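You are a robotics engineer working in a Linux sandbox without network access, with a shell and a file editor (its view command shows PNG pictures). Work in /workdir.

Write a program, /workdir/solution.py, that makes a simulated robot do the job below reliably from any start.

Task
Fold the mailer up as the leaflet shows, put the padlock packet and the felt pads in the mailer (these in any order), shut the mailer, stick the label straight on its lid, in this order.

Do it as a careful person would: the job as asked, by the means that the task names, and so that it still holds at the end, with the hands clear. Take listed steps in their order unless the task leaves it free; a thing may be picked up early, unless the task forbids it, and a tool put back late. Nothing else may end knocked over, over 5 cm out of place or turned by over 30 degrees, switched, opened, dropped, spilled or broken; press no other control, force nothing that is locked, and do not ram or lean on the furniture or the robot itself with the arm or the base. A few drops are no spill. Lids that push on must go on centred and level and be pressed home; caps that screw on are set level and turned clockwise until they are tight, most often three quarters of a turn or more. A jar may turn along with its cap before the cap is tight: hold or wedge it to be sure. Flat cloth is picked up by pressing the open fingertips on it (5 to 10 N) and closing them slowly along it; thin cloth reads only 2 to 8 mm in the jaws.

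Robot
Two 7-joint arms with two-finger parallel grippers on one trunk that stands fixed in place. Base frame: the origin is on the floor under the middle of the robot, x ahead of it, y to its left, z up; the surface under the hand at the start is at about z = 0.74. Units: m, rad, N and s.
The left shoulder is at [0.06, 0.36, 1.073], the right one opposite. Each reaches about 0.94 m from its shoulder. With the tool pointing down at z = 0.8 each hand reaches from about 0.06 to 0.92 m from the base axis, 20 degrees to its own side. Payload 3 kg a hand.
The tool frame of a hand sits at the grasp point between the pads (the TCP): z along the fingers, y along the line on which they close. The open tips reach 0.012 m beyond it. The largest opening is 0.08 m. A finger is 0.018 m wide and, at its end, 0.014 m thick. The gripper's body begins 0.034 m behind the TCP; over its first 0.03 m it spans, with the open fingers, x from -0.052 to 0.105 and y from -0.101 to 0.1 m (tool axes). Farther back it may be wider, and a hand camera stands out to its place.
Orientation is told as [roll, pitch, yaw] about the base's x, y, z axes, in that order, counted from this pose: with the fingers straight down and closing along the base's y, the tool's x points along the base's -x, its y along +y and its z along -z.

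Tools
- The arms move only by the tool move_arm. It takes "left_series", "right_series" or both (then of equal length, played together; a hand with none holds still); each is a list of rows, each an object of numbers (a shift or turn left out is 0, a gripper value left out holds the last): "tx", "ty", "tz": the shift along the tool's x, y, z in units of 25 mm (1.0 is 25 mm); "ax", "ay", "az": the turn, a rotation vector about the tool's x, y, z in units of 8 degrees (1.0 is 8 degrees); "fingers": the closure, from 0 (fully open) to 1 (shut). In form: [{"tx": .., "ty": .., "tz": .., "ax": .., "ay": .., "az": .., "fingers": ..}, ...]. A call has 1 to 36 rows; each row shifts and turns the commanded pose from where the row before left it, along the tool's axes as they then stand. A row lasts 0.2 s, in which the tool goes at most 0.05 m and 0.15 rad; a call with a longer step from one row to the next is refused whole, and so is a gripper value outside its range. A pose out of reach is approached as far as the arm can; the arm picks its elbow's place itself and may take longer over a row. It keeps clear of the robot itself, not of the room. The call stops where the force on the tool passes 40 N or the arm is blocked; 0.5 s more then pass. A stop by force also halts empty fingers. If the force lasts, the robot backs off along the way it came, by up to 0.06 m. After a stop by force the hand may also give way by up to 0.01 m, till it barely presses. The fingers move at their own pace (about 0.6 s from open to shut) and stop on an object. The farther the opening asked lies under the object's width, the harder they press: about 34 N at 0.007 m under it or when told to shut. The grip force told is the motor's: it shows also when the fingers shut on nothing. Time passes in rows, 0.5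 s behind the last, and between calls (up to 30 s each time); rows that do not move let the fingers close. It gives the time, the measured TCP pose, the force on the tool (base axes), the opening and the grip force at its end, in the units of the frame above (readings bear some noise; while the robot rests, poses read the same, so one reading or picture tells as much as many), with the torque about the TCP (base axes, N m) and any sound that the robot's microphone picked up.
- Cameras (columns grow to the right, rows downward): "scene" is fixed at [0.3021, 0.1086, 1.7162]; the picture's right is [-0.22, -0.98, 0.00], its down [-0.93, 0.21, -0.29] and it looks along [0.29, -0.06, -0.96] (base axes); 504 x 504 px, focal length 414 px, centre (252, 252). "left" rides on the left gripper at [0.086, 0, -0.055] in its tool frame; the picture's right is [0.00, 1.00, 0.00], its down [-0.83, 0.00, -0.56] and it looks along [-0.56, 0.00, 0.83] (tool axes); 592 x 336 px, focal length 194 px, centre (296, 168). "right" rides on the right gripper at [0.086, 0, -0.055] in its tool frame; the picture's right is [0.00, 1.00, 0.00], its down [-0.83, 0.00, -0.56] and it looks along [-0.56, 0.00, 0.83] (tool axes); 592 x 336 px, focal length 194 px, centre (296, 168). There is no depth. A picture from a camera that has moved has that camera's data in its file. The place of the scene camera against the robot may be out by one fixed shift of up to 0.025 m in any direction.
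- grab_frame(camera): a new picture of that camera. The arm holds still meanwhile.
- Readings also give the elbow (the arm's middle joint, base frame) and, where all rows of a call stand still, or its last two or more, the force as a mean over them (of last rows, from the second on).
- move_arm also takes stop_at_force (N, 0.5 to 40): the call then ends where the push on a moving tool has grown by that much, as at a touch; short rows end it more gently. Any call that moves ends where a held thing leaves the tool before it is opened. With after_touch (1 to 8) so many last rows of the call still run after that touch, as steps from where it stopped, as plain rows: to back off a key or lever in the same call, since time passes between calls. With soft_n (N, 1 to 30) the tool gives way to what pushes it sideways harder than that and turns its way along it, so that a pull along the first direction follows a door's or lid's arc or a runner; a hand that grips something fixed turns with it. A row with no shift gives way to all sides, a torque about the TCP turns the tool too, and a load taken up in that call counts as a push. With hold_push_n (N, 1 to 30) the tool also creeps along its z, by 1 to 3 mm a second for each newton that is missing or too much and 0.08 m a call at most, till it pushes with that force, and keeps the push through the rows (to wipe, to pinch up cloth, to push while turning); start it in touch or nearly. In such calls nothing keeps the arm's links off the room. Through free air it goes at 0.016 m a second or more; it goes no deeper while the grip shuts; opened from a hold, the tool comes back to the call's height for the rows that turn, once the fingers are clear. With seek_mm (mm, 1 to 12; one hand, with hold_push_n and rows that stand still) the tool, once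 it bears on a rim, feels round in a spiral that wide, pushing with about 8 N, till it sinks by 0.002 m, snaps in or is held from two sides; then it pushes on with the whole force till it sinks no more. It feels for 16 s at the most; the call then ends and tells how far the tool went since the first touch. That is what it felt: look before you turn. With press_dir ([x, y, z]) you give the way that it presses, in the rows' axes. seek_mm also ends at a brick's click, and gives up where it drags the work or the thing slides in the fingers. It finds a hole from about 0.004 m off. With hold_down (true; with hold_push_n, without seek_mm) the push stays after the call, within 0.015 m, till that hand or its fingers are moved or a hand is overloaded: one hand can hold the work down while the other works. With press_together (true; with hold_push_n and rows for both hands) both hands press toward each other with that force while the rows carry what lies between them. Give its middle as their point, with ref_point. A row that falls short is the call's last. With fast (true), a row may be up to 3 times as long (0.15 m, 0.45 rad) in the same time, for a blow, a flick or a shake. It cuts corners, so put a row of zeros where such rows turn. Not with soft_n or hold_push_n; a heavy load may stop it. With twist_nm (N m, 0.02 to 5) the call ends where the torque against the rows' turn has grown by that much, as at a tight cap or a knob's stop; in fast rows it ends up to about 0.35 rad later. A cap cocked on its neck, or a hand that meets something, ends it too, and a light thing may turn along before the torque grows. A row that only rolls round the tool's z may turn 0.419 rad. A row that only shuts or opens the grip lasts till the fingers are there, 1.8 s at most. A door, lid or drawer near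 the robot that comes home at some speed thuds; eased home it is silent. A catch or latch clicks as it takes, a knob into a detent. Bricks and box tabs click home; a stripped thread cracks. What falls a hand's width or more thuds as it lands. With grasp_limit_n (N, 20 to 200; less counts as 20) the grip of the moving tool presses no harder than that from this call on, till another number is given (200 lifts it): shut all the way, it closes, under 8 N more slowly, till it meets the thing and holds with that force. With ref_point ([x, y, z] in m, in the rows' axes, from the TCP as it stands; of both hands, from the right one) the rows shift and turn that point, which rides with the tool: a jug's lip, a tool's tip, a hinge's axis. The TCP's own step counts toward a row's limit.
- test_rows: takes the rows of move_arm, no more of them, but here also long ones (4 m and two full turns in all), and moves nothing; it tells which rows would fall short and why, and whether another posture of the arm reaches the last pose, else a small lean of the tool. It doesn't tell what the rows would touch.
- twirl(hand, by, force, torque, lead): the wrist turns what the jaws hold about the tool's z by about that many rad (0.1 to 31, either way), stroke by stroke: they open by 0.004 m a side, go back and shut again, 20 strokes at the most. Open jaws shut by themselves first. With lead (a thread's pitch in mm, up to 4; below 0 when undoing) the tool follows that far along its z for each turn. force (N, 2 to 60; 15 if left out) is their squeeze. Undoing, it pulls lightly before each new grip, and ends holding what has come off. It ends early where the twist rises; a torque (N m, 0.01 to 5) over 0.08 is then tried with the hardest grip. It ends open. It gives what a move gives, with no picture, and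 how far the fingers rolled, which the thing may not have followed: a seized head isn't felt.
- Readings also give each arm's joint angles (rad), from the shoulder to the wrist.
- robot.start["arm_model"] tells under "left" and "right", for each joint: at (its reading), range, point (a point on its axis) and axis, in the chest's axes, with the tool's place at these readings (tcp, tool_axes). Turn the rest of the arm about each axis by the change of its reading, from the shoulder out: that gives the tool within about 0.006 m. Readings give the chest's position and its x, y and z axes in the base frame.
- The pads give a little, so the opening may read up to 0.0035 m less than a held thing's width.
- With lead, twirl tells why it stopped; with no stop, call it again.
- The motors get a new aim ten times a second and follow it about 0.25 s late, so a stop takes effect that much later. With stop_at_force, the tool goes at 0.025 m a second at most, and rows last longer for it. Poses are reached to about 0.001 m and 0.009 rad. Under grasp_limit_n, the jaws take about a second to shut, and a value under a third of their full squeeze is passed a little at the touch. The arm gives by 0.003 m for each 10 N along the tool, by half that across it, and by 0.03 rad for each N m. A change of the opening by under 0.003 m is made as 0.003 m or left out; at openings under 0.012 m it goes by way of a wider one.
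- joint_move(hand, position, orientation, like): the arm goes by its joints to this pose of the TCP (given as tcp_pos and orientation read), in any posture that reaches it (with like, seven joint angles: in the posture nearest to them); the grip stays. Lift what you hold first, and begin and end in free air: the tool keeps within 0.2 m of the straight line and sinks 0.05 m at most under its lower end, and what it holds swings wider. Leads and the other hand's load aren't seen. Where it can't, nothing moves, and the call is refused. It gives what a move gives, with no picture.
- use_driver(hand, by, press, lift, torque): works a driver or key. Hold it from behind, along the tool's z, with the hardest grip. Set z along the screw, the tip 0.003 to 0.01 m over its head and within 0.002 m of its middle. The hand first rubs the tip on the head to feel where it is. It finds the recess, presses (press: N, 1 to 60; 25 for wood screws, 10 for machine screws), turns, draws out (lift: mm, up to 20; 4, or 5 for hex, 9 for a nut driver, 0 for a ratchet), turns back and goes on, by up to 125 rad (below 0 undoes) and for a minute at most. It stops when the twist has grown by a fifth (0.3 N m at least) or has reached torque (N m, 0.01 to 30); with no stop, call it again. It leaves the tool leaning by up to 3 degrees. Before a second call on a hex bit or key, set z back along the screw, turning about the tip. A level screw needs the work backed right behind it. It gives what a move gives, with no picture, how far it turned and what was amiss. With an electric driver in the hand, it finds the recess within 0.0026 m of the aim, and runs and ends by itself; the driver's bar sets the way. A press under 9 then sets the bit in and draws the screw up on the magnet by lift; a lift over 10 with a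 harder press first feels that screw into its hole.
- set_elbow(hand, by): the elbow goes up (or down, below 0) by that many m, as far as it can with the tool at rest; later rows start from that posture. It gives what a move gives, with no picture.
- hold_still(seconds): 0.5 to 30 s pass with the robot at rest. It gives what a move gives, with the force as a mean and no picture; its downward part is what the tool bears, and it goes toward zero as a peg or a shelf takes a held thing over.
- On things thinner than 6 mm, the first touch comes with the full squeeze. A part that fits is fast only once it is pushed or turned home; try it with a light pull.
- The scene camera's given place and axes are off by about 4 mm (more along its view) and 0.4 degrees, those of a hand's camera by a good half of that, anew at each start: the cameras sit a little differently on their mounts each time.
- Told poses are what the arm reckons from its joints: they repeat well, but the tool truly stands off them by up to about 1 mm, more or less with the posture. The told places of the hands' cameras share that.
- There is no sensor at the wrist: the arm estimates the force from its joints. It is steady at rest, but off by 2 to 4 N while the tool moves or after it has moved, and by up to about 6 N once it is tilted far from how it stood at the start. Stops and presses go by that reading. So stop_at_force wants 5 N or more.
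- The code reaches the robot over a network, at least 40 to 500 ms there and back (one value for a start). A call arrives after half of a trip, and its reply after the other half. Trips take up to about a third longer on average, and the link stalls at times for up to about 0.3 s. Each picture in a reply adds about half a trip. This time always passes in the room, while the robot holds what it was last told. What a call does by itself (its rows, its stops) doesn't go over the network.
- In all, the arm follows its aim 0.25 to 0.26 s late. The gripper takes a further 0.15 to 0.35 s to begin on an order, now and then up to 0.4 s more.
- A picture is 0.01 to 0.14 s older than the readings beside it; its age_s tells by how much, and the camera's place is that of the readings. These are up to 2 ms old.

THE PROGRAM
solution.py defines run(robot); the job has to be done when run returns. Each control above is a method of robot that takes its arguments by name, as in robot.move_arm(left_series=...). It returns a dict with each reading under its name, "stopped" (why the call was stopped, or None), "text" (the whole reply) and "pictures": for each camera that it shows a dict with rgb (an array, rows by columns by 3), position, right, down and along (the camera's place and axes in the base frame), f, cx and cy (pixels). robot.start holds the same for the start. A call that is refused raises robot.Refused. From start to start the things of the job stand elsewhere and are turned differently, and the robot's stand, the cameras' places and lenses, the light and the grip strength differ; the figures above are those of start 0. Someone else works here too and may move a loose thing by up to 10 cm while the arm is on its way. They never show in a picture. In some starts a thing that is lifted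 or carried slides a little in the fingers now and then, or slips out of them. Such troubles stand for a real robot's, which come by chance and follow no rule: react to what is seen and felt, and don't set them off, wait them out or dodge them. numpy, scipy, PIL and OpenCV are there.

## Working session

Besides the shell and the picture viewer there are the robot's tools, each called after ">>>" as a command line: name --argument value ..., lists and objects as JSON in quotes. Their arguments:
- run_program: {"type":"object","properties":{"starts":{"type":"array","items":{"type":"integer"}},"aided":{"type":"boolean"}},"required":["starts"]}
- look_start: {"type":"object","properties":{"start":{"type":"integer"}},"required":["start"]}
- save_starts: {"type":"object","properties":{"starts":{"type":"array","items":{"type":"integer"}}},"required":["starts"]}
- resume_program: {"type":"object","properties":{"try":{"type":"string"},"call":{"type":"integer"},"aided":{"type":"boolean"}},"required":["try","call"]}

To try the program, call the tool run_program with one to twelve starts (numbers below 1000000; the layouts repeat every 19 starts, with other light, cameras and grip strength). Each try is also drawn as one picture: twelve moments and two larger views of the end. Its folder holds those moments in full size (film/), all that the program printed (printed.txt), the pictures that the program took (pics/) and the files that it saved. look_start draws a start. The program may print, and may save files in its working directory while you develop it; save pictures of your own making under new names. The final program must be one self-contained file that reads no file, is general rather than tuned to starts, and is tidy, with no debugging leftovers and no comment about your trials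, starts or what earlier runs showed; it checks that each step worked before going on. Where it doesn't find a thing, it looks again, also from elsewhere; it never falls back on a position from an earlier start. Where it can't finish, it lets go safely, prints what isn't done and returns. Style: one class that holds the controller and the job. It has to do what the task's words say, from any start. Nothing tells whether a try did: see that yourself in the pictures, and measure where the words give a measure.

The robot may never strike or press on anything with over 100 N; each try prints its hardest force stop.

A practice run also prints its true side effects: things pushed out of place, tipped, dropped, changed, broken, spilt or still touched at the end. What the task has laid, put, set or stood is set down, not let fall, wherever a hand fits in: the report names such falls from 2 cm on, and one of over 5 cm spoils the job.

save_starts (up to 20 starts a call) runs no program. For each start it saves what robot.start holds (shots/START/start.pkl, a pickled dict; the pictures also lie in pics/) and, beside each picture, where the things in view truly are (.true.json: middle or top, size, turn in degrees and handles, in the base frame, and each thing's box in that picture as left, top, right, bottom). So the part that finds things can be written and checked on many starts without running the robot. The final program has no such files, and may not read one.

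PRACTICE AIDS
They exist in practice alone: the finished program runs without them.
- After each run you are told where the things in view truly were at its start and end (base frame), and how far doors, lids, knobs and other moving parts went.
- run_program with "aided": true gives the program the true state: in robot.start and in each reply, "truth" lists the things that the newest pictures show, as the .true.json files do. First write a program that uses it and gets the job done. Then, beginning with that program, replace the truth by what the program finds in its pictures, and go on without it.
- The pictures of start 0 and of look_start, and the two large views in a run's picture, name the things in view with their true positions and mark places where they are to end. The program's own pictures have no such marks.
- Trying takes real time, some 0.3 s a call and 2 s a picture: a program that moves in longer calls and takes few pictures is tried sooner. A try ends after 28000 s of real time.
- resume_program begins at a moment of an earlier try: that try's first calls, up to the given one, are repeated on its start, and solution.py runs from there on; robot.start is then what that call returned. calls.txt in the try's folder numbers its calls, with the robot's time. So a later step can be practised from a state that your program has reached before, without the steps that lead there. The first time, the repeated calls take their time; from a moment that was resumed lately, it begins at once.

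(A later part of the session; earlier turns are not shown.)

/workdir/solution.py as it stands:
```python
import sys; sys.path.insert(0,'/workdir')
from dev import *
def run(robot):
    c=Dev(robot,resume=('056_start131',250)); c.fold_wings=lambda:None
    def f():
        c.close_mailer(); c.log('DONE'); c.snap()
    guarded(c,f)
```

```bash
cd /workdir && sed -n 800,1273p job.py; cat full_driver.py; cat lg; cat chk
```

```text
            self.expect({'back wall': 75.})
        raise Trouble('the left wall does not lock')

    def fold_right_side(self):
        needs = {LEFT: [(105, -60, 60)], RIGHT: [(305, -140, 150), (200, 150, 230), (390, -25, 40)]}
        self.swing(LEFT, (170, -40, 200, 0, 10, 0))
        self.look(LEFT, RIGHT)
        for step, failure in ((self.raise_side, 'come up'), (self.lock_side, 'lock')):
            for _ in range(3):
                if not self.holds_card(LEFT):
                    self.bring_clear((-50, 460), needs)
                if step(RIGHT):
                    break
                self.release(LEFT)
                self.look_from_aside()
            else:
                raise Trouble(f'the right wall does not {failure}')
        self.swing(RIGHT, (370, 450, SAFE, 0, 0, 0), place=(0, 0, 0))
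        self.bring_clear((0, 460), self.ROOM_FOR_LID)
        self.release(LEFT)

    def raise_side(self, side):
        """While the other hand holds the front wall, fold a side's ears in and bend its wall up."""
        def seen(*parts):
            self.work(side, [view])
            self.look(side, held=True)
            missed = [f'{HAND[side]} {part}' for part in parts if self.looks_more_like({f'{HAND[side]} {part}': 0.})]
            self.expect(dict.fromkeys(missed, 0.))
            return not missed
        view = pose_at((250, 0, 200), -30)
        self.swing(side, view)
        self.look(side, held=True)
        for _ in range(2):
            if not self.holds_card(-side):
                return False
            self.fold_ears(side)
            if seen('front ear', 'back ear'):
                break
        self.raise_side_wall(side)
        return seen('outer wall')

    @staticmethod
    def on_ear(end, angle):
        """The back of the inner open finger against the outside of the front (-1) or back (1) ear."""
        along, out = np.array([cos(angle), -end * sin(angle)]), np.array([sin(angle), end * cos(angle)])
        middle = (95, 59 * end) + 38 * along + (9 * abs(out[1]) + 8.5 * abs(out[0]) + 1.5) * out
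        return pose_at((*middle, 36), -90, 15 * end, spot=(0, 48.5, TIP))

    def fold_ears(self, side):
        def fork(angle):
            point = (95 + 43 * cos(angle) + 2 * sin(angle), 59 - 43 * sin(angle) + 2 * cos(angle), 34)
            return pose_at(point, -np.interp(angle, [0, 90], [0, 65]), np.interp(angle, [10, 70], [24, 10]),
                           spot=(0, -25, TIP))
        start = shifted(fork(-20), v=28)
        self.work(side, [(shifted(start, u=70, w=90), 50), shifted(start, u=35, w=15), start])
        self.work(side, [fork(a) for a in range(-20, 101, 15)], wait=2.)
        self.work(side, [fork(75), shifted(fork(55), u=10, v=-10, w=45)])
        start = self.on_ear(1, 35)
        self.work(side, [(shifted(start, u=25, v=-25, w=40), OPEN), shifted(start, u=25, v=-15), start])
        self.work(side, [self.on_ear(1, a) for a in range(60, 166, 15)], wait=4.)
        self.work(side, [self.on_ear(1, a) for a in range(140, 79, -20)])
        start = self.on_ear(-1, -50)
        self.work(side, [shifted(self.on_ear(1, 80), v=-20, w=45), shifted(start, w=45), start])
        self.work(side, [self.on_ear(-1, a) for a in range(-40, 156, 15)], wait=4.)
        self.work(side, [self.on_ear(-1, a) for a in range(140, 79, -20)] + [shifted(self.on_ear(-1, 80), u=10, w=50)])
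        self.expect({f'{HAND[side]} front ear': 87., f'{HAND[side]} back ear': 87.})

    @staticmethod
    def on_side_wall(angle):
        """Shut fingertips against the outside of the side wall, near its end."""
        point = (98 + 118 * cos(angle) + 1.5 * sin(angle), np.interp(angle, [40, 65], [0, -35]), 1.5 + 118 * sin(angle) - 1.5 * cos(angle))
        return pose_at(point, 0, np.interp(angle, [20, 60, 90], [25, 30, 25]), spot=(-9, 0, TIP))

    def raise_side_wall(self, side):
        """Tilt the mailer so that the fingers fit under the side wall, and bend the wall up."""
        def tilted(angle):
            return swung(shifted(hold, w=1.5), placed(pose_at((160, 0, 0), 0), self.box, holder)[:3],
                         (-sin(self.box[2]), cos(self.box[2]), 0), holder * angle)
        holder, hold, arc = -side, self.aim[-side], self.on_side_wall
        self.move({holder: [tilted(a) for a in (3, 6, 9.5)],
                   side: self.on_box(side, [pose_at((260, 0, 160), -10, 10), (pose_at((270, 0, 110), 0, 25), SHUT)])})
        self.work(side, [shifted(arc(18), u=40), arc(18), arc(27)])
        self.move({holder: [tilted(a) for a in (6, 3, 0)] + [hold], side: self.on_box(side, [arc(a) for a in (32, 37, 42, 47)])})
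        self.work(side, [arc(a) for a in range(55, 91, 7)], wait=2.)
        self.work(side, [arc(a) for a in range(80, 39, -10)] + [shifted(arc(40), u=40, w=30)])
        self.expect({f'{HAND[side]} outer wall': 46.})

    def crease_wall_top(self, side):
        """Stand the side wall up and bend its upper half inward."""
        def over(angle):
            return pose_at((93 - 45 * sin(angle) + 1.5 * cos(angle), -35, 66 + 45 * cos(angle) + 1.5 * sin(angle)),
                           0, np.interp(angle, [0, 60], [25, 10]), spot=(-9, 0, TIP))
        arc = self.on_side_wall
        self.work(side, [(shifted(arc(34), u=50, w=60), SHUT), shifted(arc(34), u=35)]
                  + [arc(a) for a in range(34, 91, 7)] + [over(a) for a in range(10, 101, 10)], wait=3.)
        self.work(side, [over(a) for a in range(80, 19, -20)] + [shifted(over(20), u=50, w=20)])
        self.expect({f'{HAND[side]} outer wall': 48., f'{HAND[side]} wall top': 54.})

    def roll_inner_wall(self, side):
        """Roll the inner wall down over the ears and push its tabs home with the palm; tells whether they clicked."""
        def fingers(inner, height, opening):
            return pose_at((inner, -8, height), -90, spot=(0, opening / 2, TIP)), opening

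        def astride(height, opening):
            return pose_at((95.5, -8, height), -90, 0, 6, spot=(0, 0, TIP)), opening
        self.work(side, [fingers(175, 135, OPEN), fingers(150, 100, OPEN)])
        self.work(side, [fingers(110, 100, OPEN), fingers(80, 92, OPEN), fingers(58, 78, OPEN)], step=10.)
        self.work(side, [fingers(48, 64, OPEN), fingers(46, 55, 70), fingers(48, 45, 56), fingers(52, 35, 50),
                         fingers(60, 26, 42), fingers(75, 26, 28)], step=5.)
        self.clicked = False
        self.work(side, [astride(26, SHUT)], step=5., wait=2.5)
        for opening in (8., 9.4, 6.5, 10.2):
            self.work(side, [astride(26, 26)] * 3 + [astride(26, opening)], step=5., wait=0.8)
            self.work(side, [astride(10, opening)], step=2.5, wait=0.4)
            self.work(side, [astride(10.5, 24)], step=0.1)
            if self.clicked:
                self.work(side, [fingers(80, 30, 30), fingers(80, 90, 30), pose_at((150, -20, 200), -90)])
                return True
        self.work(side, [fingers(70, 30, 45), fingers(55, 45, OPEN), fingers(55, 110, OPEN), pose_at((170, -20, 200), -90)], step=10.)
        return False

    def lock_side(self, side):
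        if f'{HAND[side]} wall top' not in self.folds:
            self.crease_wall_top(side)
        if not self.roll_inner_wall(side):
            self.expect({f'{HAND[side]} inner wall': 60.})
            return False
        parts = ('front ear', 'back ear', 'outer wall', 'wall top', 'inner wall')
        self.expect(dict.fromkeys(['front wall', 'back wall'] + [f'{HAND[side]} {part}' for part in parts], 90.), loose=False)
        return True

    def bend_lid_back(self):
        """Hold the locked wall and bend the lid back by its flap, so that the right wing is out of the way."""
        wall = pose_at((95, -8, 42), -90)
        self.work(LEFT, [(shifted(wall, w=50), 44), wall, (wall, SHUT)], wait=1.)
        self.work(LEFT, [shifted(wall, w=-1.5)])
        self.work(RIGHT, [self.on_flap(90, *folds) for folds in np.linspace((-12, 8), (-92, 105), 16)], wait=3.)
        self.work(RIGHT, [self.on_flap(90, *folds) for folds in np.linspace((-85, 98), (-50, 57), 6)])
        self.expect({'lid': -50., 'tuck flap': 57.})
        self.release(RIGHT)
        self.release(LEFT, 40.)
        self.move({LEFT: self.on_box(LEFT, [pose_at((150, -20, 200), -90)]), RIGHT: self.on_box(RIGHT, [ASIDE])})

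    # ---- packets

    def support(self, place):
        """The height of what lies under a place: the order board or the table."""
        return BOARD * (cv2.pointPolygonTest(cv2.convexHull(self.around[LEFT]), tuple(place[:2]), False) > 0)

    def find_packet(self, name):
        """Look for a packet over the board, then between board and mailer and around the mailer."""
        board, box = self.around[LEFT].mean(axis=0), self.box[:2]
        for spot in (board, (board + box) / 2 - (0, 90), box - (120, 60), board + (-40, 70), box + (120, -60)):
            self.swing(LEFT, (-spot[0], spot[1] - 30, SAFE, -90, -10, 0), ELBOW_UP, (0, 0, 0))
            place = find_thing(self.picture(LEFT), name, BOARD / 2, spot, 250)
            if place is not None:
                return place
        raise Trouble(f'the {name} cannot be found')

    def slide_mailer(self, wish, needs):
        self.swing(LEFT, ASIDE)
        self.look(LEFT, RIGHT)
        self.bring_clear(wish, needs)
        self.release(LEFT)
        self.move({LEFT: self.on_box(LEFT, [pose_at((150, -40, 200), 0)]), RIGHT: self.on_box(RIGHT, [shifted(ASIDE, u=30)])})

    def off_middle(self, name):
        """How far the held packet's middle lies beyond the fingers."""
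        hand = self.aim[LEFT]
        place = find_thing(self.picture(LEFT), name, hand[2] - SIZES[name][2], hand, 50)
        return 0. if place is None else np.dot(hand[:2] - place[:2], (cos(hand[3]), sin(hand[3])))

    def push_apart(self, over, way):
        """Sweep the shut fingertips just over the lower packet, so that they push the higher one away from it."""
        self.move({LEFT: [(over, SHUT), shifted(over, w=-58)]})
        self.feel(LEFT, 30)
        skim = shifted(self.aim[LEFT], w=1)
        self.move({LEFT: [skim, skim, shifted(skim, *way)]}, step=3.)
        self.lift(LEFT, over[2])

    def grip_packet(self, name, place):
        """Grip a packet across its width, by its upper half; tells whether it is held."""
        width, _, height = SIZES[name]
        if np.all(abs(place - self.box)[:2] < (205, 150)) and place[0] < self.box[0] - 100:
            self.slide_mailer((place[0] + 230, 400), {RIGHT: [(125, -60, 70)]})
            place = self.find_packet(name)
        for _ in range(3):
            over = pose_at((*place[:2], 115), (place[2] + 120) % 180 - 210)
            self.move({LEFT: [(shifted(over, w=max(0, self.aim[LEFT][2] - 140)), OPEN), over]})
            picture = self.picture(LEFT)
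            expected, place = place, find_thing(picture, name, self.support(place), place, 110)
            if place is None:
                return False
            if np.linalg.norm(place[:2] - expected[:2]) < 15:
                break
        over = pose_at((*place[:2], 115), over[3] + (place[2] - over[3]) % 180 - 90)
        across, room = np.array([cos(place[2]), sin(place[2])]), room_beside(picture, name, place)
        if room.min() < 26:
            way = across * np.sign(room[1] - room[0])
            self.push_apart(shifted(over, *-way * (width + room.min())), 46 * way)
            return False
        play = np.minimum((room - 14) / 2, 12)
        over = shifted(over, *across * (play[1] - play[0]) / 2)
        self.move({LEFT: [(over, width + play.sum()), shifted(over, w=-55 if place[0] < self.box[0] - 205 else -30)]})
        self.feel(LEFT, self.aim[LEFT][2] - 8, 2.2)
        if self.aim[LEFT][2] < BOARD + TIP + 3:
            grip = shifted(self.aim[LEFT], w=max(1, self.support(place) + height - self.aim[LEFT][2]))
            self.move({LEFT: [grip, grip, (grip, SHUT)]}, wait=1.2)
            if height - 4 < self.gap(LEFT) < width + 4 and abs(self.off_middle(name)) < 10:
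                return True
        self.move({LEFT: [(self.aim[LEFT], width + play.sum())] * 4 + [shifted(self.aim[LEFT], w=10), over]}, step=20.)
        return False

    def lay_packet(self, name):
        """Carry the gripped packet round the lid and set it down in the mailer; tells whether it lies there."""
        def above(u, v, w):
            return placed(pose_at((u, v, w), -90), self.box)

        self.look(RIGHT)
        width, hand = self.gap(LEFT), self.aim[LEFT]
        low = shifted(hand, w=68 - hand[2])
        path = [shifted(hand, w=8), low]
        if relative_pose(hand, self.box)[1] > 0:
            path.append(np.r_[min(hand[0], self.box[0] - 255), self.box[1] - 10, (low + above(0, 0, 68))[2:] / 2])
        self.move({LEFT: path + [above(min(hand[0] - self.box[0], -200), -10, 68), above(-150, -10, 100), above(PACKETS[name], 0, 100)]})
        along = 0.
        for _ in range(3):
            if self.gap(LEFT) < width - 6:
                break
            self.move({LEFT: [above(PACKETS[name], along, 100)]})
            self.feel(LEFT, 66, 4.)
            if self.aim[LEFT][2] < 65:
                self.move({LEFT: [(self.aim[LEFT], width + 8)] * 5 + [above(PACKETS[name], along, 115)]}, step=20.)
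                break
            self.lift(LEFT, 115)
            self.look(LEFT, RIGHT)
            along = -np.clip(self.off_middle(name), -25, 25)
        else:
            raise Trouble(f'the {name} does not go into the mailer')
        self.move({LEFT: [(above(PACKETS[name], 15, 145), OPEN)]}, wait=0.6)
        self.look(LEFT, RIGHT)
        return share_in_mailer(self.views[0], name, self.box) > 0.35

    def pack(self):
        place = self.box
        self.swing(RIGHT, shifted(ASIDE, u=30))
        for name in PACKETS:
            for _ in range(8):
                found = self.find_packet(name)
                if np.all(abs(found - self.box)[:2] < (75, 40)) or self.grip_packet(name, found) and self.lay_packet(name):
                    break
            else:
                raise Trouble(f'the {name} cannot be laid in the mailer')
        if np.any(abs(self.box - place) > (15, 15, 5)):
            self.slide_mailer((0, 460), self.ROOM_FOR_LID)

    # ---- lid

    @staticmethod
    def on_flap(wall, lid, flap):
        """A grip on the end of the tuck flap, for given folds."""
        tool, shift = panel_frames((0, 0, 0), {'back wall': wall, 'lid': lid, 'tuck flap': flap})['tuck flap']
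        lean = turn((1, 0, 0), wall - 90 + lid + flap) @ turn((0, 1, 0), 15)
        return np.r_[tool @ (45, 275, 1.5) + shift, Rotation.from_matrix(lean).as_euler('ZYX', degrees=True)]

    def take_flap(self, side):
        """Look at the mailer and pinch its tuck flap."""
        for _ in range(3):
            self.look_from_aside()
            folds = [self.folds.get(name, 0.) for name in ('back wall', 'lid', 'tuck flap')]
            grip = self.on_flap(*folds)
            grip = swung(grip, grip[:3], (1, 0, 0), max(0, 70 - sum(folds)))
            self.work(side, [(shifted(grip, u=90, w=50), OPEN), shifted(grip, *(-45 * axes(grip)[:, 2])), grip, (grip, SHUT)], wait=1.)
            if self.holds_card(side):
                return self.expect({'tuck flap': folds[2] + max(0, 70 - sum(folds)) / 2})
            self.release(side, OPEN)
        raise Trouble('the tuck flap cannot be gripped')

    def stand_lid(self, side, lid, flap):
        """With the flap held, bring the back wall upright and lid and flap to angles, and press the mailer on the table."""
        now = [self.folds[name] for name in ('back wall', 'lid', 'tuck flap')]
        path = [self.on_flap(*folds) for folds in np.linspace(now, (90.5, lid, flap), 7)[1:]]
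        self.work(side, path + [shifted(path[-1], w=-2.5)], step=8.)
        self.expect({'lid': lid, 'tuck flap': flap})
        self.folds['back wall'] = 90.

    def fold_wing(self, side):
        """While the other hand holds the lid by its flap, fold a wing in."""
        def arc(angle):
            along, out = np.array([cos(angle), sin(angle)]), np.array([sin(angle), -cos(angle)])
            u, depth = (87.2, 0) + 42 * along + (9 * abs(out[1]) + 8.5 * abs(out[0]) + 1.5) * out
            point = (u, 59 - 70 * sin(lid) - depth * cos(lid), 64.4 + 70 * cos(lid) - depth * sin(lid))
            return pose_at(point, -90, 0, np.interp(angle, [0, 80], [-17, -10]), spot=(0, 48.5, TIP))
        lid, flap = -28., 40.
        self.take_flap(-side)
        self.stand_lid(-side, lid, flap)
        start = shifted(arc(-12), v=14)
        self.work(side, [(shifted(start, u=45, v=-40, w=60), OPEN), shifted(start, u=35), start])
        self.work(side, [arc(a) for a in range(11, 162, 15)], wait=3.)
        self.work(side, [arc(a) for a in range(140, 79, -20)] + [shifted(arc(80), u=50, w=30)])
        self.stand_lid(-side, -42., 54.)
        self.release(-side)
        self.both([ASIDE])
        self.expect({f'{HAND[side]} lid wing': 88.})

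    def fold_wings(self):
        for side in (RIGHT, LEFT):
            for _ in range(3):
                self.fold_wing(side)
                self.look(LEFT, RIGHT)
                if not self.looks_more_like({f'{HAND[side]} lid wing': 10.}):
                    break
                self.expect({f'{HAND[side]} lid wing': 10.})
            else:
                raise Trouble(f'the {HAND[side]} wing does not stay folded')

    def shut_lid(self):
        """Lead the lid down by its flap, squeeze the flap in behind the front wall and press the lid home."""
        def outside(panel, v, lid, flap=0.):
            rotation, shift = panel_frames((0, 0, 0), {'back wall': 90, 'lid': lid, 'tuck flap': flap})[panel]
            return rotation @ (-10, v, 0) + shift

        def lead(lid):
            return pose_at(outside('tuck flap', 267, lid, np.interp(lid, [0, 20], [58, 66])), 0, spot=(0, 35, TIP)), 70

        def astride(lid, flap):
            ahead = np.interp(lid, [27, 50], [8, 0])
            front, back = outside('tuck flap', 267 + ahead, lid, flap), outside('lid', 207 + ahead, lid)
            _, v, w = back - front
            return pose_at((front + back) / 2, 0, 0, np.degrees(np.arctan2(w, v)), spot=(0, 0, TIP)), np.hypot(v, w)

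        def on_lid(lid, roll, opening):
            return pose_at(outside('lid', 207, lid), 0, 0, roll, spot=(0, -opening / 2, TIP)), opening

        def free(path, wait=0.):
            """Whether the hand got through and its fingers are not wedged apart."""
            return self.attempt(RIGHT, path, wait) and self.gap(RIGHT) < path[-1][1] + 5
        first = min(self.folds['lid'] - 14, 10)
        start, _ = lead(first)
        self.work(RIGHT, [(shifted(start, u=110, v=-40, w=80), 70), shifted(start, w=60), start])
        self.work(RIGHT, [lead(lid) for lid in np.linspace(first, 20, 16)])
        if (free([astride(*folds) for folds in np.linspace((27, 68), (50, 80), 9)])
                and free([astride(*folds) for folds in np.linspace((50, 80), (55, 118), 10)], wait=0.6)
                and free([astride(lid, np.interp(lid, [59, 63, 69], [118, 115, 106])) for lid in range(57, 70, 2)])
                and free([on_lid(70, 22, 44), on_lid(71, 14, 56), on_lid(72, 8, 70)], wait=0.4)
                and free([on_lid(lid, 8, 70) for lid in range(74, 91, 2)])):
            self.bear(RIGHT, 12.)
        else:
            self.release(RIGHT, OPEN)
        self.lift(RIGHT, 200)

    def close_mailer(self):
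        self.fold_wings()
        wall = pose_at((100, 0, 69), 0, 42, spot=(0, 0, TIP))
        for _ in range(4):
            self.work(LEFT, [(shifted(wall, u=70, w=70), 60), shifted(wall, u=15, w=20), wall])
            if self.bear(LEFT, 20.):
                self.shut_lid()
                self.expect({'lid': 65., 'tuck flap': 75.})
            self.lift(LEFT, 130)
            self.both([ASIDE])
            self.look(LEFT, RIGHT, unsure=['lid', 'tuck flap'])
            if self.folds['lid'] > 82:
                return self.expect({'lid': 90., 'tuck flap': 90., 'left lid wing': 90., 'right lid wing': 90.}, loose=False)
        raise Trouble('the lid does not stay shut')

    # ---- label

    @staticmethod
    def on_label(v, w, opening=SHUT):
        """The tip of the lower finger's face at a point, the hand pointing forward and 50 degrees down."""
        return pose_at((0, v, w), 0, 0, 40, spot=(0, opening / 2, TIP)), opening

    def find_label(self):
        spot = self.around[RIGHT].mean(axis=0) - (0, 40)
        for attempt in range(4):
            self.swing(RIGHT, (spot[0], spot[1] + 10, SAFE - 70 + 40 * attempt, -90, -20, 0), ELBOW_UP, (0, 0, 0))
            place = find_thing(self.picture(RIGHT), 'label', 75, spot, 130)
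            if place is not None:
                return place
        raise Trouble('the label cannot be found')

    def pick_label(self):
        """Bend the overhanging end up with the lower finger, pinch it and peel the label off; tells whether it came off."""
        place = self.find_label()

        def go(*steps, **options):
            self.move({RIGHT: [(placed(pose, place), opening) for pose, opening in (self.on_label(*step) for step in steps)]}, **options)
        self.swing(RIGHT, self.on_label(0, SAFE - 15, 28)[0], WRIST_OVER, place)
        go((-60, 110, 28), (-55, 63.5, 28))
        go((-33, 63.5, 28), *[(-31, 71, 20)] * 2, *[(-28, 79, 12)] * 2, (-23.5, 86, SHUT), step=4., wait=1.)
        go((8, 140), (22, 165), step=5.)
        return find_thing(self.picture(RIGHT), 'label', 75, place, 10) is None

    def lay_label(self):
        """Touch the far end down, lay the label on the lid and peel the finger off while the other hand holds it."""
        def hinge(angle, back=0., opening=SHUT):
            pose, _ = self.on_label(42.5 - 56.3 * cos(angle) - 13 * sin(40) - back, LID + 56.3 * sin(angle) + 13 * cos(40), opening)
            return shifted(pose, u=LABEL), opening
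        self.work(RIGHT, [shifted(hinge(54)[0], w=40)], step=25.)
        self.look(LEFT)
        self.work(RIGHT, [shifted(hinge(54)[0], w=10)])
        self.work(RIGHT, [hinge(a) for a in (54, 46, 38, 30, 22, 14, 8, 2)], step=4.)
        hold = pose_at((-LABEL, 24, LID - 1), 80, 50, spot=(9, 0, TIP))
        self.work(LEFT, [(pose_at((190, 120, 190), 70, 30), SHUT), shifted(hold, u=30, v=70, w=35), shifted(hold, v=15, w=10)])
        self.work(LEFT, [shifted(hold, w=3), shifted(hold, w=-4)], step=3.)
        self.work(RIGHT, [hinge(2, 0, opening) for opening in (5, 10, 10, 10)] + [hinge(3, 30, 10)], step=3.)
        self.work(RIGHT, [shifted(hinge(3, 60)[0], w=50)])
        self.work(LEFT, [shifted(hold, w=5), shifted(hold, v=40, w=40), pose_at((190, 120, 190), 70, 30), ASIDE])

    def smooth_label(self, place):
        """Press the label down along its length."""
        for along in (-28, 0, 28):
            touch = placed(pose_at((0, along, LID), -90, spot=(0, 0, TIP)), place)
            self.work(RIGHT, [(shifted(touch, w=30), 22), shifted(touch, w=4)])
            self.work(RIGHT, [shifted(touch, w=-4)], step=3., wait=0.6)
            self.work(RIGHT, [shifted(touch, w=30)])

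    def label_on_lid(self):
        """The label's place in the mailer's frame, or None."""
        self.swing(RIGHT, (LABEL, 20, 170, -90, 0, 0))
        self.look(LEFT, RIGHT)
        place = find_thing(self.views[1], 'label', LID - 2, self.box, 70)
        return None if place is None else relative_pose(np.r_[place[:2], 0, place[2], 0, 0], self.box)[[0, 1, 3]]

    def stick_label(self):
        for _ in range(4):
            if self.pick_label():
                self.lay_label()
                place = self.label_on_lid()
                if place is not None:
                    break
        else:
            raise Trouble('the label does not get onto the lid')
        self.smooth_label(place)
        place = self.label_on_lid()
        if place is None or abs(place[2]) > 6:
            raise Trouble('the label does not lie straight')

    # ---- the job

    def fold_mailer(self):
        self.survey()
        self.fold_walls()
        self.fold_left_side()
        self.fold_right_side()

    def let_go(self):
        """Set down a packet that is still held, open both hands and raise them."""
        for side, name in HAND.items():
            try:
                self.aim[side] = self.told[side] = self.measured(side)
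                if self.gap(side) > 35 and self.reply[name + '_grip_force'] > 12:
                    self.feel(side, self.aim[side][2] - 15)
                self.release(side, min(OPEN, self.gap(side) + 30))
                self.lift(side, SAFE)
            except (Trouble, self.robot.Refused):
                print(f'The {name} hand cannot get clear.')

    def run(self):
        steps = {'folding the mailer': self.fold_mailer, 'packing it': self.pack,
                 'shutting it': self.close_mailer, 'sticking the label on': self.stick_label}
        for index, step in enumerate(steps.values()):
            try:
                step()
            except (Trouble, self.robot.Refused) as trouble:
                self.let_go()
                print(f'Stopped: {trouble}. Not done: {", ".join(list(steps)[index:])}.')
                return
        print('The mailer is folded, packed, shut and labelled.')


def run(robot):
    Packer(robot).run()
import sys; sys.path.insert(0,'/workdir')
from dev import *
def run(robot):
    c=Dev(robot); c.quiet=True
    def f():
        c.fold_mailer()
        c.things=('padlock packet','felt pads')
        c.pack()
        c.things=()
        c.close_mailer()
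        c.things=('address label',)
        c.stick_label()
        c.log('DONE'); c.snap()
    guarded(c,f)
#!/bin/bash
# lg run from-pattern [n] [width] [file]: compact log
awk -v p="$2" '$0~p{f=1} f' /workdir/runs/$1/${5:-log}.txt | awk '/^        [~a-zA-Z]/{printf " >>%s\n",substr($0,8);next}{print}' | sed -E 's/~?[lr](FE|BE|OW|WT|IW)=(8[7-9]|9[0-3]|-?[0-4]) //g; s/~?(FW|BW)=(89|90|91) //g; s/: call ([0-9]+), t=[0-9]+/ #\1/' | cut -c1-${4:-220} | head -${3:-30}
#!/bin/bash
# chk NNN: anything unusual in the logs of a batch
cd /workdir; grep -E "EXC|DONE|limit at|blocked|reach|-> False|label_on_lid|thud|left the tool|push_apart" runs/$1_*/log.txt | grep -v "roll_inner.*left the tool" | sed -E 's#runs/[0-9]+_start##; s#/log.txt##; s/~?[lr](FE|BE|OW|WT|IW|WG)=(8[5-9]|9[0-4]|-?[0-4]) //g; s/~?(FW|BW)=(89|90|91) //g; s/the force on the tool passed its limit//' | cut -c1-${2:-200} | awk -F: '/label_on_lid/{l[$1]=$0;next} /DONE/{print l[$1],"DONE";next} {print}'
```

```bash
cd /workdir && sed -i "s/if self.folds\['lid'\] > 82:/if self.folds['lid'] > 78:/" job.py && grep -n "folds\['lid'\] > " job.py && cat dev.py && export OMP_NUM_THREADS=1 OPENBLAS_NUM_THREADS=1 && (ST=wspcl timeout 500 python3 t3.py 0 | tail -20) ; cp full_driver.py solution.py
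```

```text
1162:            if self.folds['lid'] > 78:
"""development harness: truth, logging, clearances, resume"""
import sys,pickle,os,json,itertools
sys.path.insert(0,'/workdir')
import numpy as np, cv2
from PIL import Image
import job
from job import *
SHORT={'front wall':'FW','back wall':'BW','lid':'LID','tuck flap':'TF','base':'base'}
for S,s_ in (('left','l'),('right','r')):
    for a,b in (('front ear','FE'),('back ear','BE'),('outer wall','OW'),('wall top','WT'),('inner wall','IW'),('lid wing','WG')): SHORT[S+' '+a]=s_+b
def boxpts(x,y,z,d=5):
    g=[np.linspace(a,b,max(2,int(abs(b-a)/d)+1)) for a,b in (x,y,z)]
    P=np.array(list(itertools.product(*g)))
    return P[np.any([(P[:,i]==g[i][0])|(P[:,i]==g[i][-1]) for i in range(3)],0)]
def cyl(r,z):
    return np.array([(r*cos(a),r*sin(a),zz) for a in range(0,360,10) for zz in np.arange(z[0],z[1]+1,8)])
FIX={'body':np.r_[boxpts((-21,21),(-100,100),(-50,-34)),boxpts((-29,29),(-100,100),(-100,-55))],'block':boxpts((-52,-28),(-18,18),(-83,-45)),
     'stalk':boxpts((30,75),(-10,10),(-78,-62)),'cam':boxpts((75,112),(-21,21),(-80,-47)),'link7':cyl(46,(-230,-105))}
def hand_parts(pose,gap):
    F=np.array([(x,gap/2+t*np.interp(z,[-34,-23,5,12.4],[24,24,14,13.5]),z) for x in (-9,-3,3,9) for t in (0,.5,1) for z in np.linspace(-34,12.4,17)])
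    R=axes(pose)
    return {k:P@R.T+pose[:3] for k,P in {**FIX,'f+':F,'f-':F*[1,-1,1]}.items()}
def poly_dist(P,poly):
    poly=np.array(poly,float); a=poly; b=np.roll(poly,-1,0); e=b-a
    t=np.clip(((P[:,None,:2]-a)*e).sum(2)/(e*e).sum(1),0,1)
    d=np.linalg.norm(P[:,None,:2]-a-t[...,None]*e,axis=2).min(1)
    cr=e[:,0]*(P[:,None,1]-a[:,1])-e[:,1]*(P[:,None,0]-a[:,0])
    d[(cr>=0).all(1)|(cr<=0).all(1)]=0
    return np.hypot(d,np.maximum(abs(P[:,2]-1.5)-1.5,0))
def clearance(pose,gap,frames,lim=4):
    out=[]
    for k,P in hand_parts(pose,gap).items():
        if P[:,2].min()<lim: out.append('%s/table %.0f'%(k,P[:,2].min()))
        for n,(R,t) in frames.items():
            d=poly_dist((P-t)@R,PANELS[n][3]).min()
            if d<lim: out.append('%s/%s %.0f'%(k,SHORT[n],d))
    return out
def hands_apart(a,ga,b,gb):
    from scipy.spatial import cKDTree
    A=hand_parts(a,ga);B=hand_parts(b,gb); T={k:cKDTree(P) for k,P in B.items()}
    return min((T[kb].query(P)[0].min(),ka,kb) for ka,P in A.items() for kb in B)
def arm_points(model,chest,q):
    """joint origins and axes in the bench frame"""
    R=np.eye(3);t=np.zeros(3);out=[]
    for P,A,at,qq in zip(model['point'],model['axis'],model['at'],q):
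        p=R@P+t; a=R@A; out.append((TO_BENCH@(p+chest-TABLE)*1000,TO_BENCH@a))
        Q=turn(a/np.linalg.norm(a),np.degrees(qq-at)); R=Q@R; t=Q@(t-p)+p
    return out
def arm_spheres(model,chest,q,pose,gap):
    J=arm_points(model,chest,q); S=[]
    def cap(n,a,b,r): S.extend((n,*(a+(b-a)*t),r) for t in np.linspace(0,1,8))
    el,a4=J[3]; wr,a6=J[5]; a5=J[4][1]*np.sign(J[4][1]@(wr-el)); z=axes(pose)[:,2]
    cap('elbow',el-60*a4,el+60*a4,60); cap('upper',J[1][0],J[2][0],60); cap('fore',wr-330*a5,wr-200*a5,58)
    cap('plate',wr-200*a5-50*a6,wr-85*a6,38); cap('l6',wr-80*a6,wr+20*a6,50); cap('l7',pose[:3]-125*z,pose[:3]-270*z,46)
    for k,P in hand_parts(pose,gap).items():
        if k!='link7': S.extend((k,*p,0) for p in P[::7])
    return [x[0] for x in S],np.array([x[1:] for x in S])
def arms_apart(A,B):
    D=np.linalg.norm(A[1][:,None,:3]-B[1][None,:,:3],axis=2)-A[1][:,None,3]-B[1][None,:,3]
    # margin to the controller's guard
    ka,kb=[np.array([{'body':0,'block':1,'cam':1,'stalk':1,'f+':1,'f-':1,'l7':2,'l6':3}.get(n,4) for n in X[0]]) for X in (A,B)]
    D=D-np.array([[0,0,40,58,50],[0,0,25,35,30],[40,25,20,20,20],[58,35,20,10,10],[50,30,20,10,10]])[ka][:,kb]
    i,j=np.unravel_index(D.argmin(),D.shape); return D.min(),A[0][i],B[0][j]
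def relative(pose,place):
    c,s=cos(place[2]),sin(place[2]); d=pose[:2]-place[:2]
    return np.r_[c*d[0]+s*d[1],-s*d[0]+c*d[1],pose[2],pose[3]-place[2],pose[4:]]
def bench(p): return TO_BENCH@(np.array(p)-TABLE)*1000
class Tap:
    def __init__(s,robot,dev): s.qf=open('calls.pkl','wb'); pickle.dump(('start',{},{a:b for a,b in robot.start.items() if a not in ('pictures','truth')}),s.qf); s.r=robot; s.d=dev; s.start=robot.start; s.Refused=robot.Refused
    def __getattr__(s,k):
        def call(**kw):
            rep=getattr(s.r,k)(**kw); s.d.calls+=1; s.d.note(rep)
            pickle.dump((k,kw,{a:b for a,b in rep.items() if a not in ('pictures','truth')}),s.qf); s.qf.flush(); return rep
        return call
def where():
    f=sys._getframe(1)
    while f.f_code.co_name in ('report','play','follow','bear','move','work','both','where','push','attempt','free','lift','go','feel','swing','release'): f=f.f_back
    return '%s:%d'%(f.f_code.co_name[:12],f.f_lineno)
def traced(cls,*names):
    for n in names:
        def wrap(s,*a,_f=getattr(Packer,n),_n=n,**k):
            r=_f(s,*a,**k); s.mark(_n+(' -> %s'%(np.round(r,1) if isinstance(r,np.ndarray) else r,) if r is not None else '')+' '+s.status()); return r
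        setattr(cls,n,wrap)
class Dev(Packer):
    KEEP=None
    def __init__(s,robot,resume=None,edge=None):
        s.f=open('log.txt','w'); s.ff=open('full.txt','w'); s.T={}; s.calls=0; s.npic=0; s.fresh=set(); s.quiet=False; s.model=robot.start.get('arm_model')
        super().__init__(Tap(robot,s))
        if resume:
            d=pickle.load(open('/workdir/runs/%s/state_%d.pkl'%resume,'rb')); s.__dict__.update(d); s.npic=0; s.told=d.get('told',dict(s.aim))
        s.note(robot.start)
    def mark(s,name):
        pickle.dump({k:v for k,v in s.__dict__.items() if k not in ('f','ff','robot','reply','quiet','views')},open('state_%d.pkl'%s.calls,'wb'))
        s.log('== %s: call %d, t=%.0f'%(name,s.calls,s.reply['time']))
    def log(s,*a,hush=False):
        print(*a,file=s.ff,flush=True)
        if not hush: print(*a,file=s.f,flush=True)
    def note(s,rep):
        t=rep.get('truth')
        if t is not None:
            t=t.get('things',[]) if isinstance(t,dict) else t
            s.fresh={x['name'] for x in t}
            for x in t: s.T[x['name']]=x
    def true_place(s,name='mailer'):
        m=s.T[name]; yaw=m['yaw']+90
        if name=='mailer':
            for n,sg in (('front wall',-1),('back wall',1)):
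                if 'mailer '+n in s.fresh and 'mailer' not in s.fresh: pass
        return np.r_[bench(m['centre'])[:2],(yaw+180)%360-180]
    def true_folds(s): return {k[7:]:x['now'] for k,x in s.T.items() if 'now' in x and k[7:] in PANELS}
    def true_frames(s):
        fr=panel_frames(s.true_place(),s.true_folds())
        return fr
    def status(s):
        if 'mailer' not in s.T: return ''
        o=' '.join('%s%s=%.0f'%('' if 'mailer '+k in s.fresh else '~',SHORT[k],a) for k,a in s.true_folds().items() if abs(a)>1.5)
        m=s.T['mailer']; ref=s.box if s.box is not None else np.zeros(3)
        r=relative(np.r_[bench(m['centre']),s.true_place()[2],0,0],ref)
        for n in getattr(s,'things',()):
            t=s.T.get(n)
            if t: o+=' %s%s[%.0f %.0f %.0f|%.0f t%s]'%('' if n in s.fresh else '~',n[:3],*relative(np.r_[bench(t['centre']),(t['yaw']+(90 if 'label' in n else 0)),0,0],ref)[:4],t['tilt'])
        return o+' %sbox[%.0f %.0f %.0f|%.0f] t%s'%('' if 'mailer' in s.fresh else '~',*r[:4],m['tilt'])
    def play(s,goals,step,options):
        n=super().play(goals,step,options); s.report(list(goals[0]),n==len(goals) and 'out of reach' not in s.reply['text']); return n
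    def report(s,paths,ok):
        hush=s.quiet and ok and 'click' not in s.reply['text'] and max(np.linalg.norm(s.force(h)) for h in HAND)<32
        t='%d %5.1f %s'%(s.calls,s.reply['time'],where())
        ref=s.box if s.box is not None else np.zeros(3)
        for h in paths:
            m=s.measured(h); e=m-s.told[h]
            t+=' %s[%.0f %.0f %.0f]'%(HAND[h][0].upper(),*relative(m,ref)[:3])
            if abs(e).max()>1.5: t+=' e[%.0f %.0f %.0f|%.0f]'%(*e[:3],abs(e[3:]).max())
            if np.linalg.norm(s.force(h))>4: t+=' F[%.0f %.0f %.0f]'%tuple(s.force(h))
            if 0.5<s.gap(h)<78.5: t+=' g%.1f'%s.gap(h)+('/%.0fN'%s.reply[HAND[h]+'_grip_force'] if s.reply[HAND[h]+'_grip_force']>2 else '')
            if 'mailer' in s.T and s.T['mailer']['tilt']<3:
                c=clearance(m,s.gap(h),s.true_frames(),2.5)
                if c: t+=' {'+', '.join(c)+'}'
        d=arms_apart(*[arm_spheres(s.model[HAND[h]],np.array(s.reply['chest position']),s.reply[HAND[h]+'_joint angles'],s.measured(h),s.gap(h)) for h in HAND])
        if d[0]<8: t+=' ARMS %.0f %s/%s'%d
        for h in paths:
            q=np.array(s.reply[HAND[h]+'_joint angles']); r=np.array(s.model[HAND[h]]['range']); m=np.minimum(q-r[:,0],r[:,1]-q)
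            if m.min()<0.15: t+=' LIM %s q%d=%.2f'%(HAND[h][0],m.argmin()+1,q[m.argmin()])
        if s.reply['stopped']: t+=' STOP '+str(s.reply['stopped'])[11:80]
        for l in s.reply['text'].split('\n'):
            k=l.split(':')[0]
            if not (k.startswith(('left_','right_','chest','time','stop')) or 'joints allow' in k): t+=' | '+l.replace('approached as far as the arm can','')[:130]
        st=s.status()
        if st!=getattr(s,'laststatus',None): t+='\n        '+st
        s.laststatus=st; s.log(t,hush=hush); return ok
    def picture(s,side):
        p=remounted(s.snap(HAND[side],'L%d'%sys._getframe(2).f_lineno,False),s.mount[side]); p.update(side=side,hand=s.measured(side),gap=s.gap(side)); return {**p,'card':card_evidence(p,s.edge,0.2 if s.folds else 0.46)}
    def look(s,*a,**k):
        m=super().look(*a,**k); s.log('   look@%d moved %.0f box'%(sys._getframe(1).f_lineno,m),s.box.round(0),'err',(s.box-s.true_place()).round(1),' '.join('%s:%.0f'%(SHORT[n],s.folds[n]) for n in sorted(s.loose) if 'ear' not in n),'|',s.status()); s.laststatus=s.status(); return m
    def looks_more_like(s,folds):
        r=super().looks_more_like(folds); s.log('   more like',folds,r,'%.0f'%(covered(s.views,s.box,{**s.folds,**folds})-covered(s.views,s.box,s.folds))); return r
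    def swing(s,side,*a,**k):
        super().swing(side,*a,**k)
        if not s.quiet or s.reply['stopped']: s.log('   swing',HAND[side],np.round(s.reply[HAND[side]+'_joint angles'],1),s.reply['stopped'] or '')
    def snap(s,cam='scene',tag='',say=True):
        s.npic+=1; p=s.robot.grab_frame(camera=cam)['pictures'][cam]; n='p%02d_%s_%s'%(s.npic,cam,tag)
        pickle.dump({**p,'truth':dict(s.T),'fresh':s.fresh,'edge':s.edge,'mount':s.mount,'box':s.box,'folds':dict(s.folds),'loose':set(s.loose),'hands':{h:(s.measured(h),s.gap(h)) for h in HAND}},open(n+'.pkl','wb')); Image.fromarray(np.array(p['rgb'],np.uint8)).save(n+'.png')
        st=s.status()
        if say: s.log('   (%s) %s'%(tag,st)); s.laststatus=st
        return p
    def tab(s,side=RIGHT):
        f=s.true_folds(); n=HAND[side]; a,b,c=[f[n+' '+k] for k in ('outer wall','wall top','inner wall')]
        p=np.array([98.3,1.5])
        for L,t in ((62.9,a),(6.9,a+b),(63.9,a+b+c)): p=p+L*np.array([cos(t),sin(t)])
        s.log('      TAB OW %.1f WT %.1f IW %.1f -> u %.1f w %.1f  FE %.1f BE %.1f FW %.1f BW %.1f %s'%(a,b,c,*p,f[n+' front ear'],f[n+' back ear'],f['front wall'],f['back wall'],''.join('~' for k in ('outer wall','wall top','inner wall') if 'mailer '+n+' '+k not in s.fresh)))

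traced(Dev,'slide_to_edge','crease_walls','fold_back_wall','fold_front_wall','fold_walls','pinch_front_wall','fold_ears','raise_side','crease_wall_top','take_flap','stand_lid','roll_inner_wall','bend_lid_back','fold_left_side','fold_right_side','grip_packet','slide_mailer','lay_packet','pack','fold_wing','fold_wings','shut_lid','close_mailer','pick_label','lay_label','smooth_label','label_on_lid')
def guarded(c,f):
    import traceback
    try: f()
    except BaseException as e:
        c.log('EXC',repr(e),[(x.name,x.lineno) for x in traceback.extract_tb(e.__traceback__)][1:]); c.snap('scene','exc')
place:0 1 0{[ 20. 458.]}
fold_back_wa:724 1 0{arms 5 block/l7}
raise_side_w:882 1 0{l:q2}
raise_side_w:883 1 0{l:q2}
raise_side_w:884 1 0{l:q2}
crease_wall_:893 1 0{l:q2}
roll_inner_w:907 1 0{arms 3 l7/body}
time:9999 1 0{633}
```

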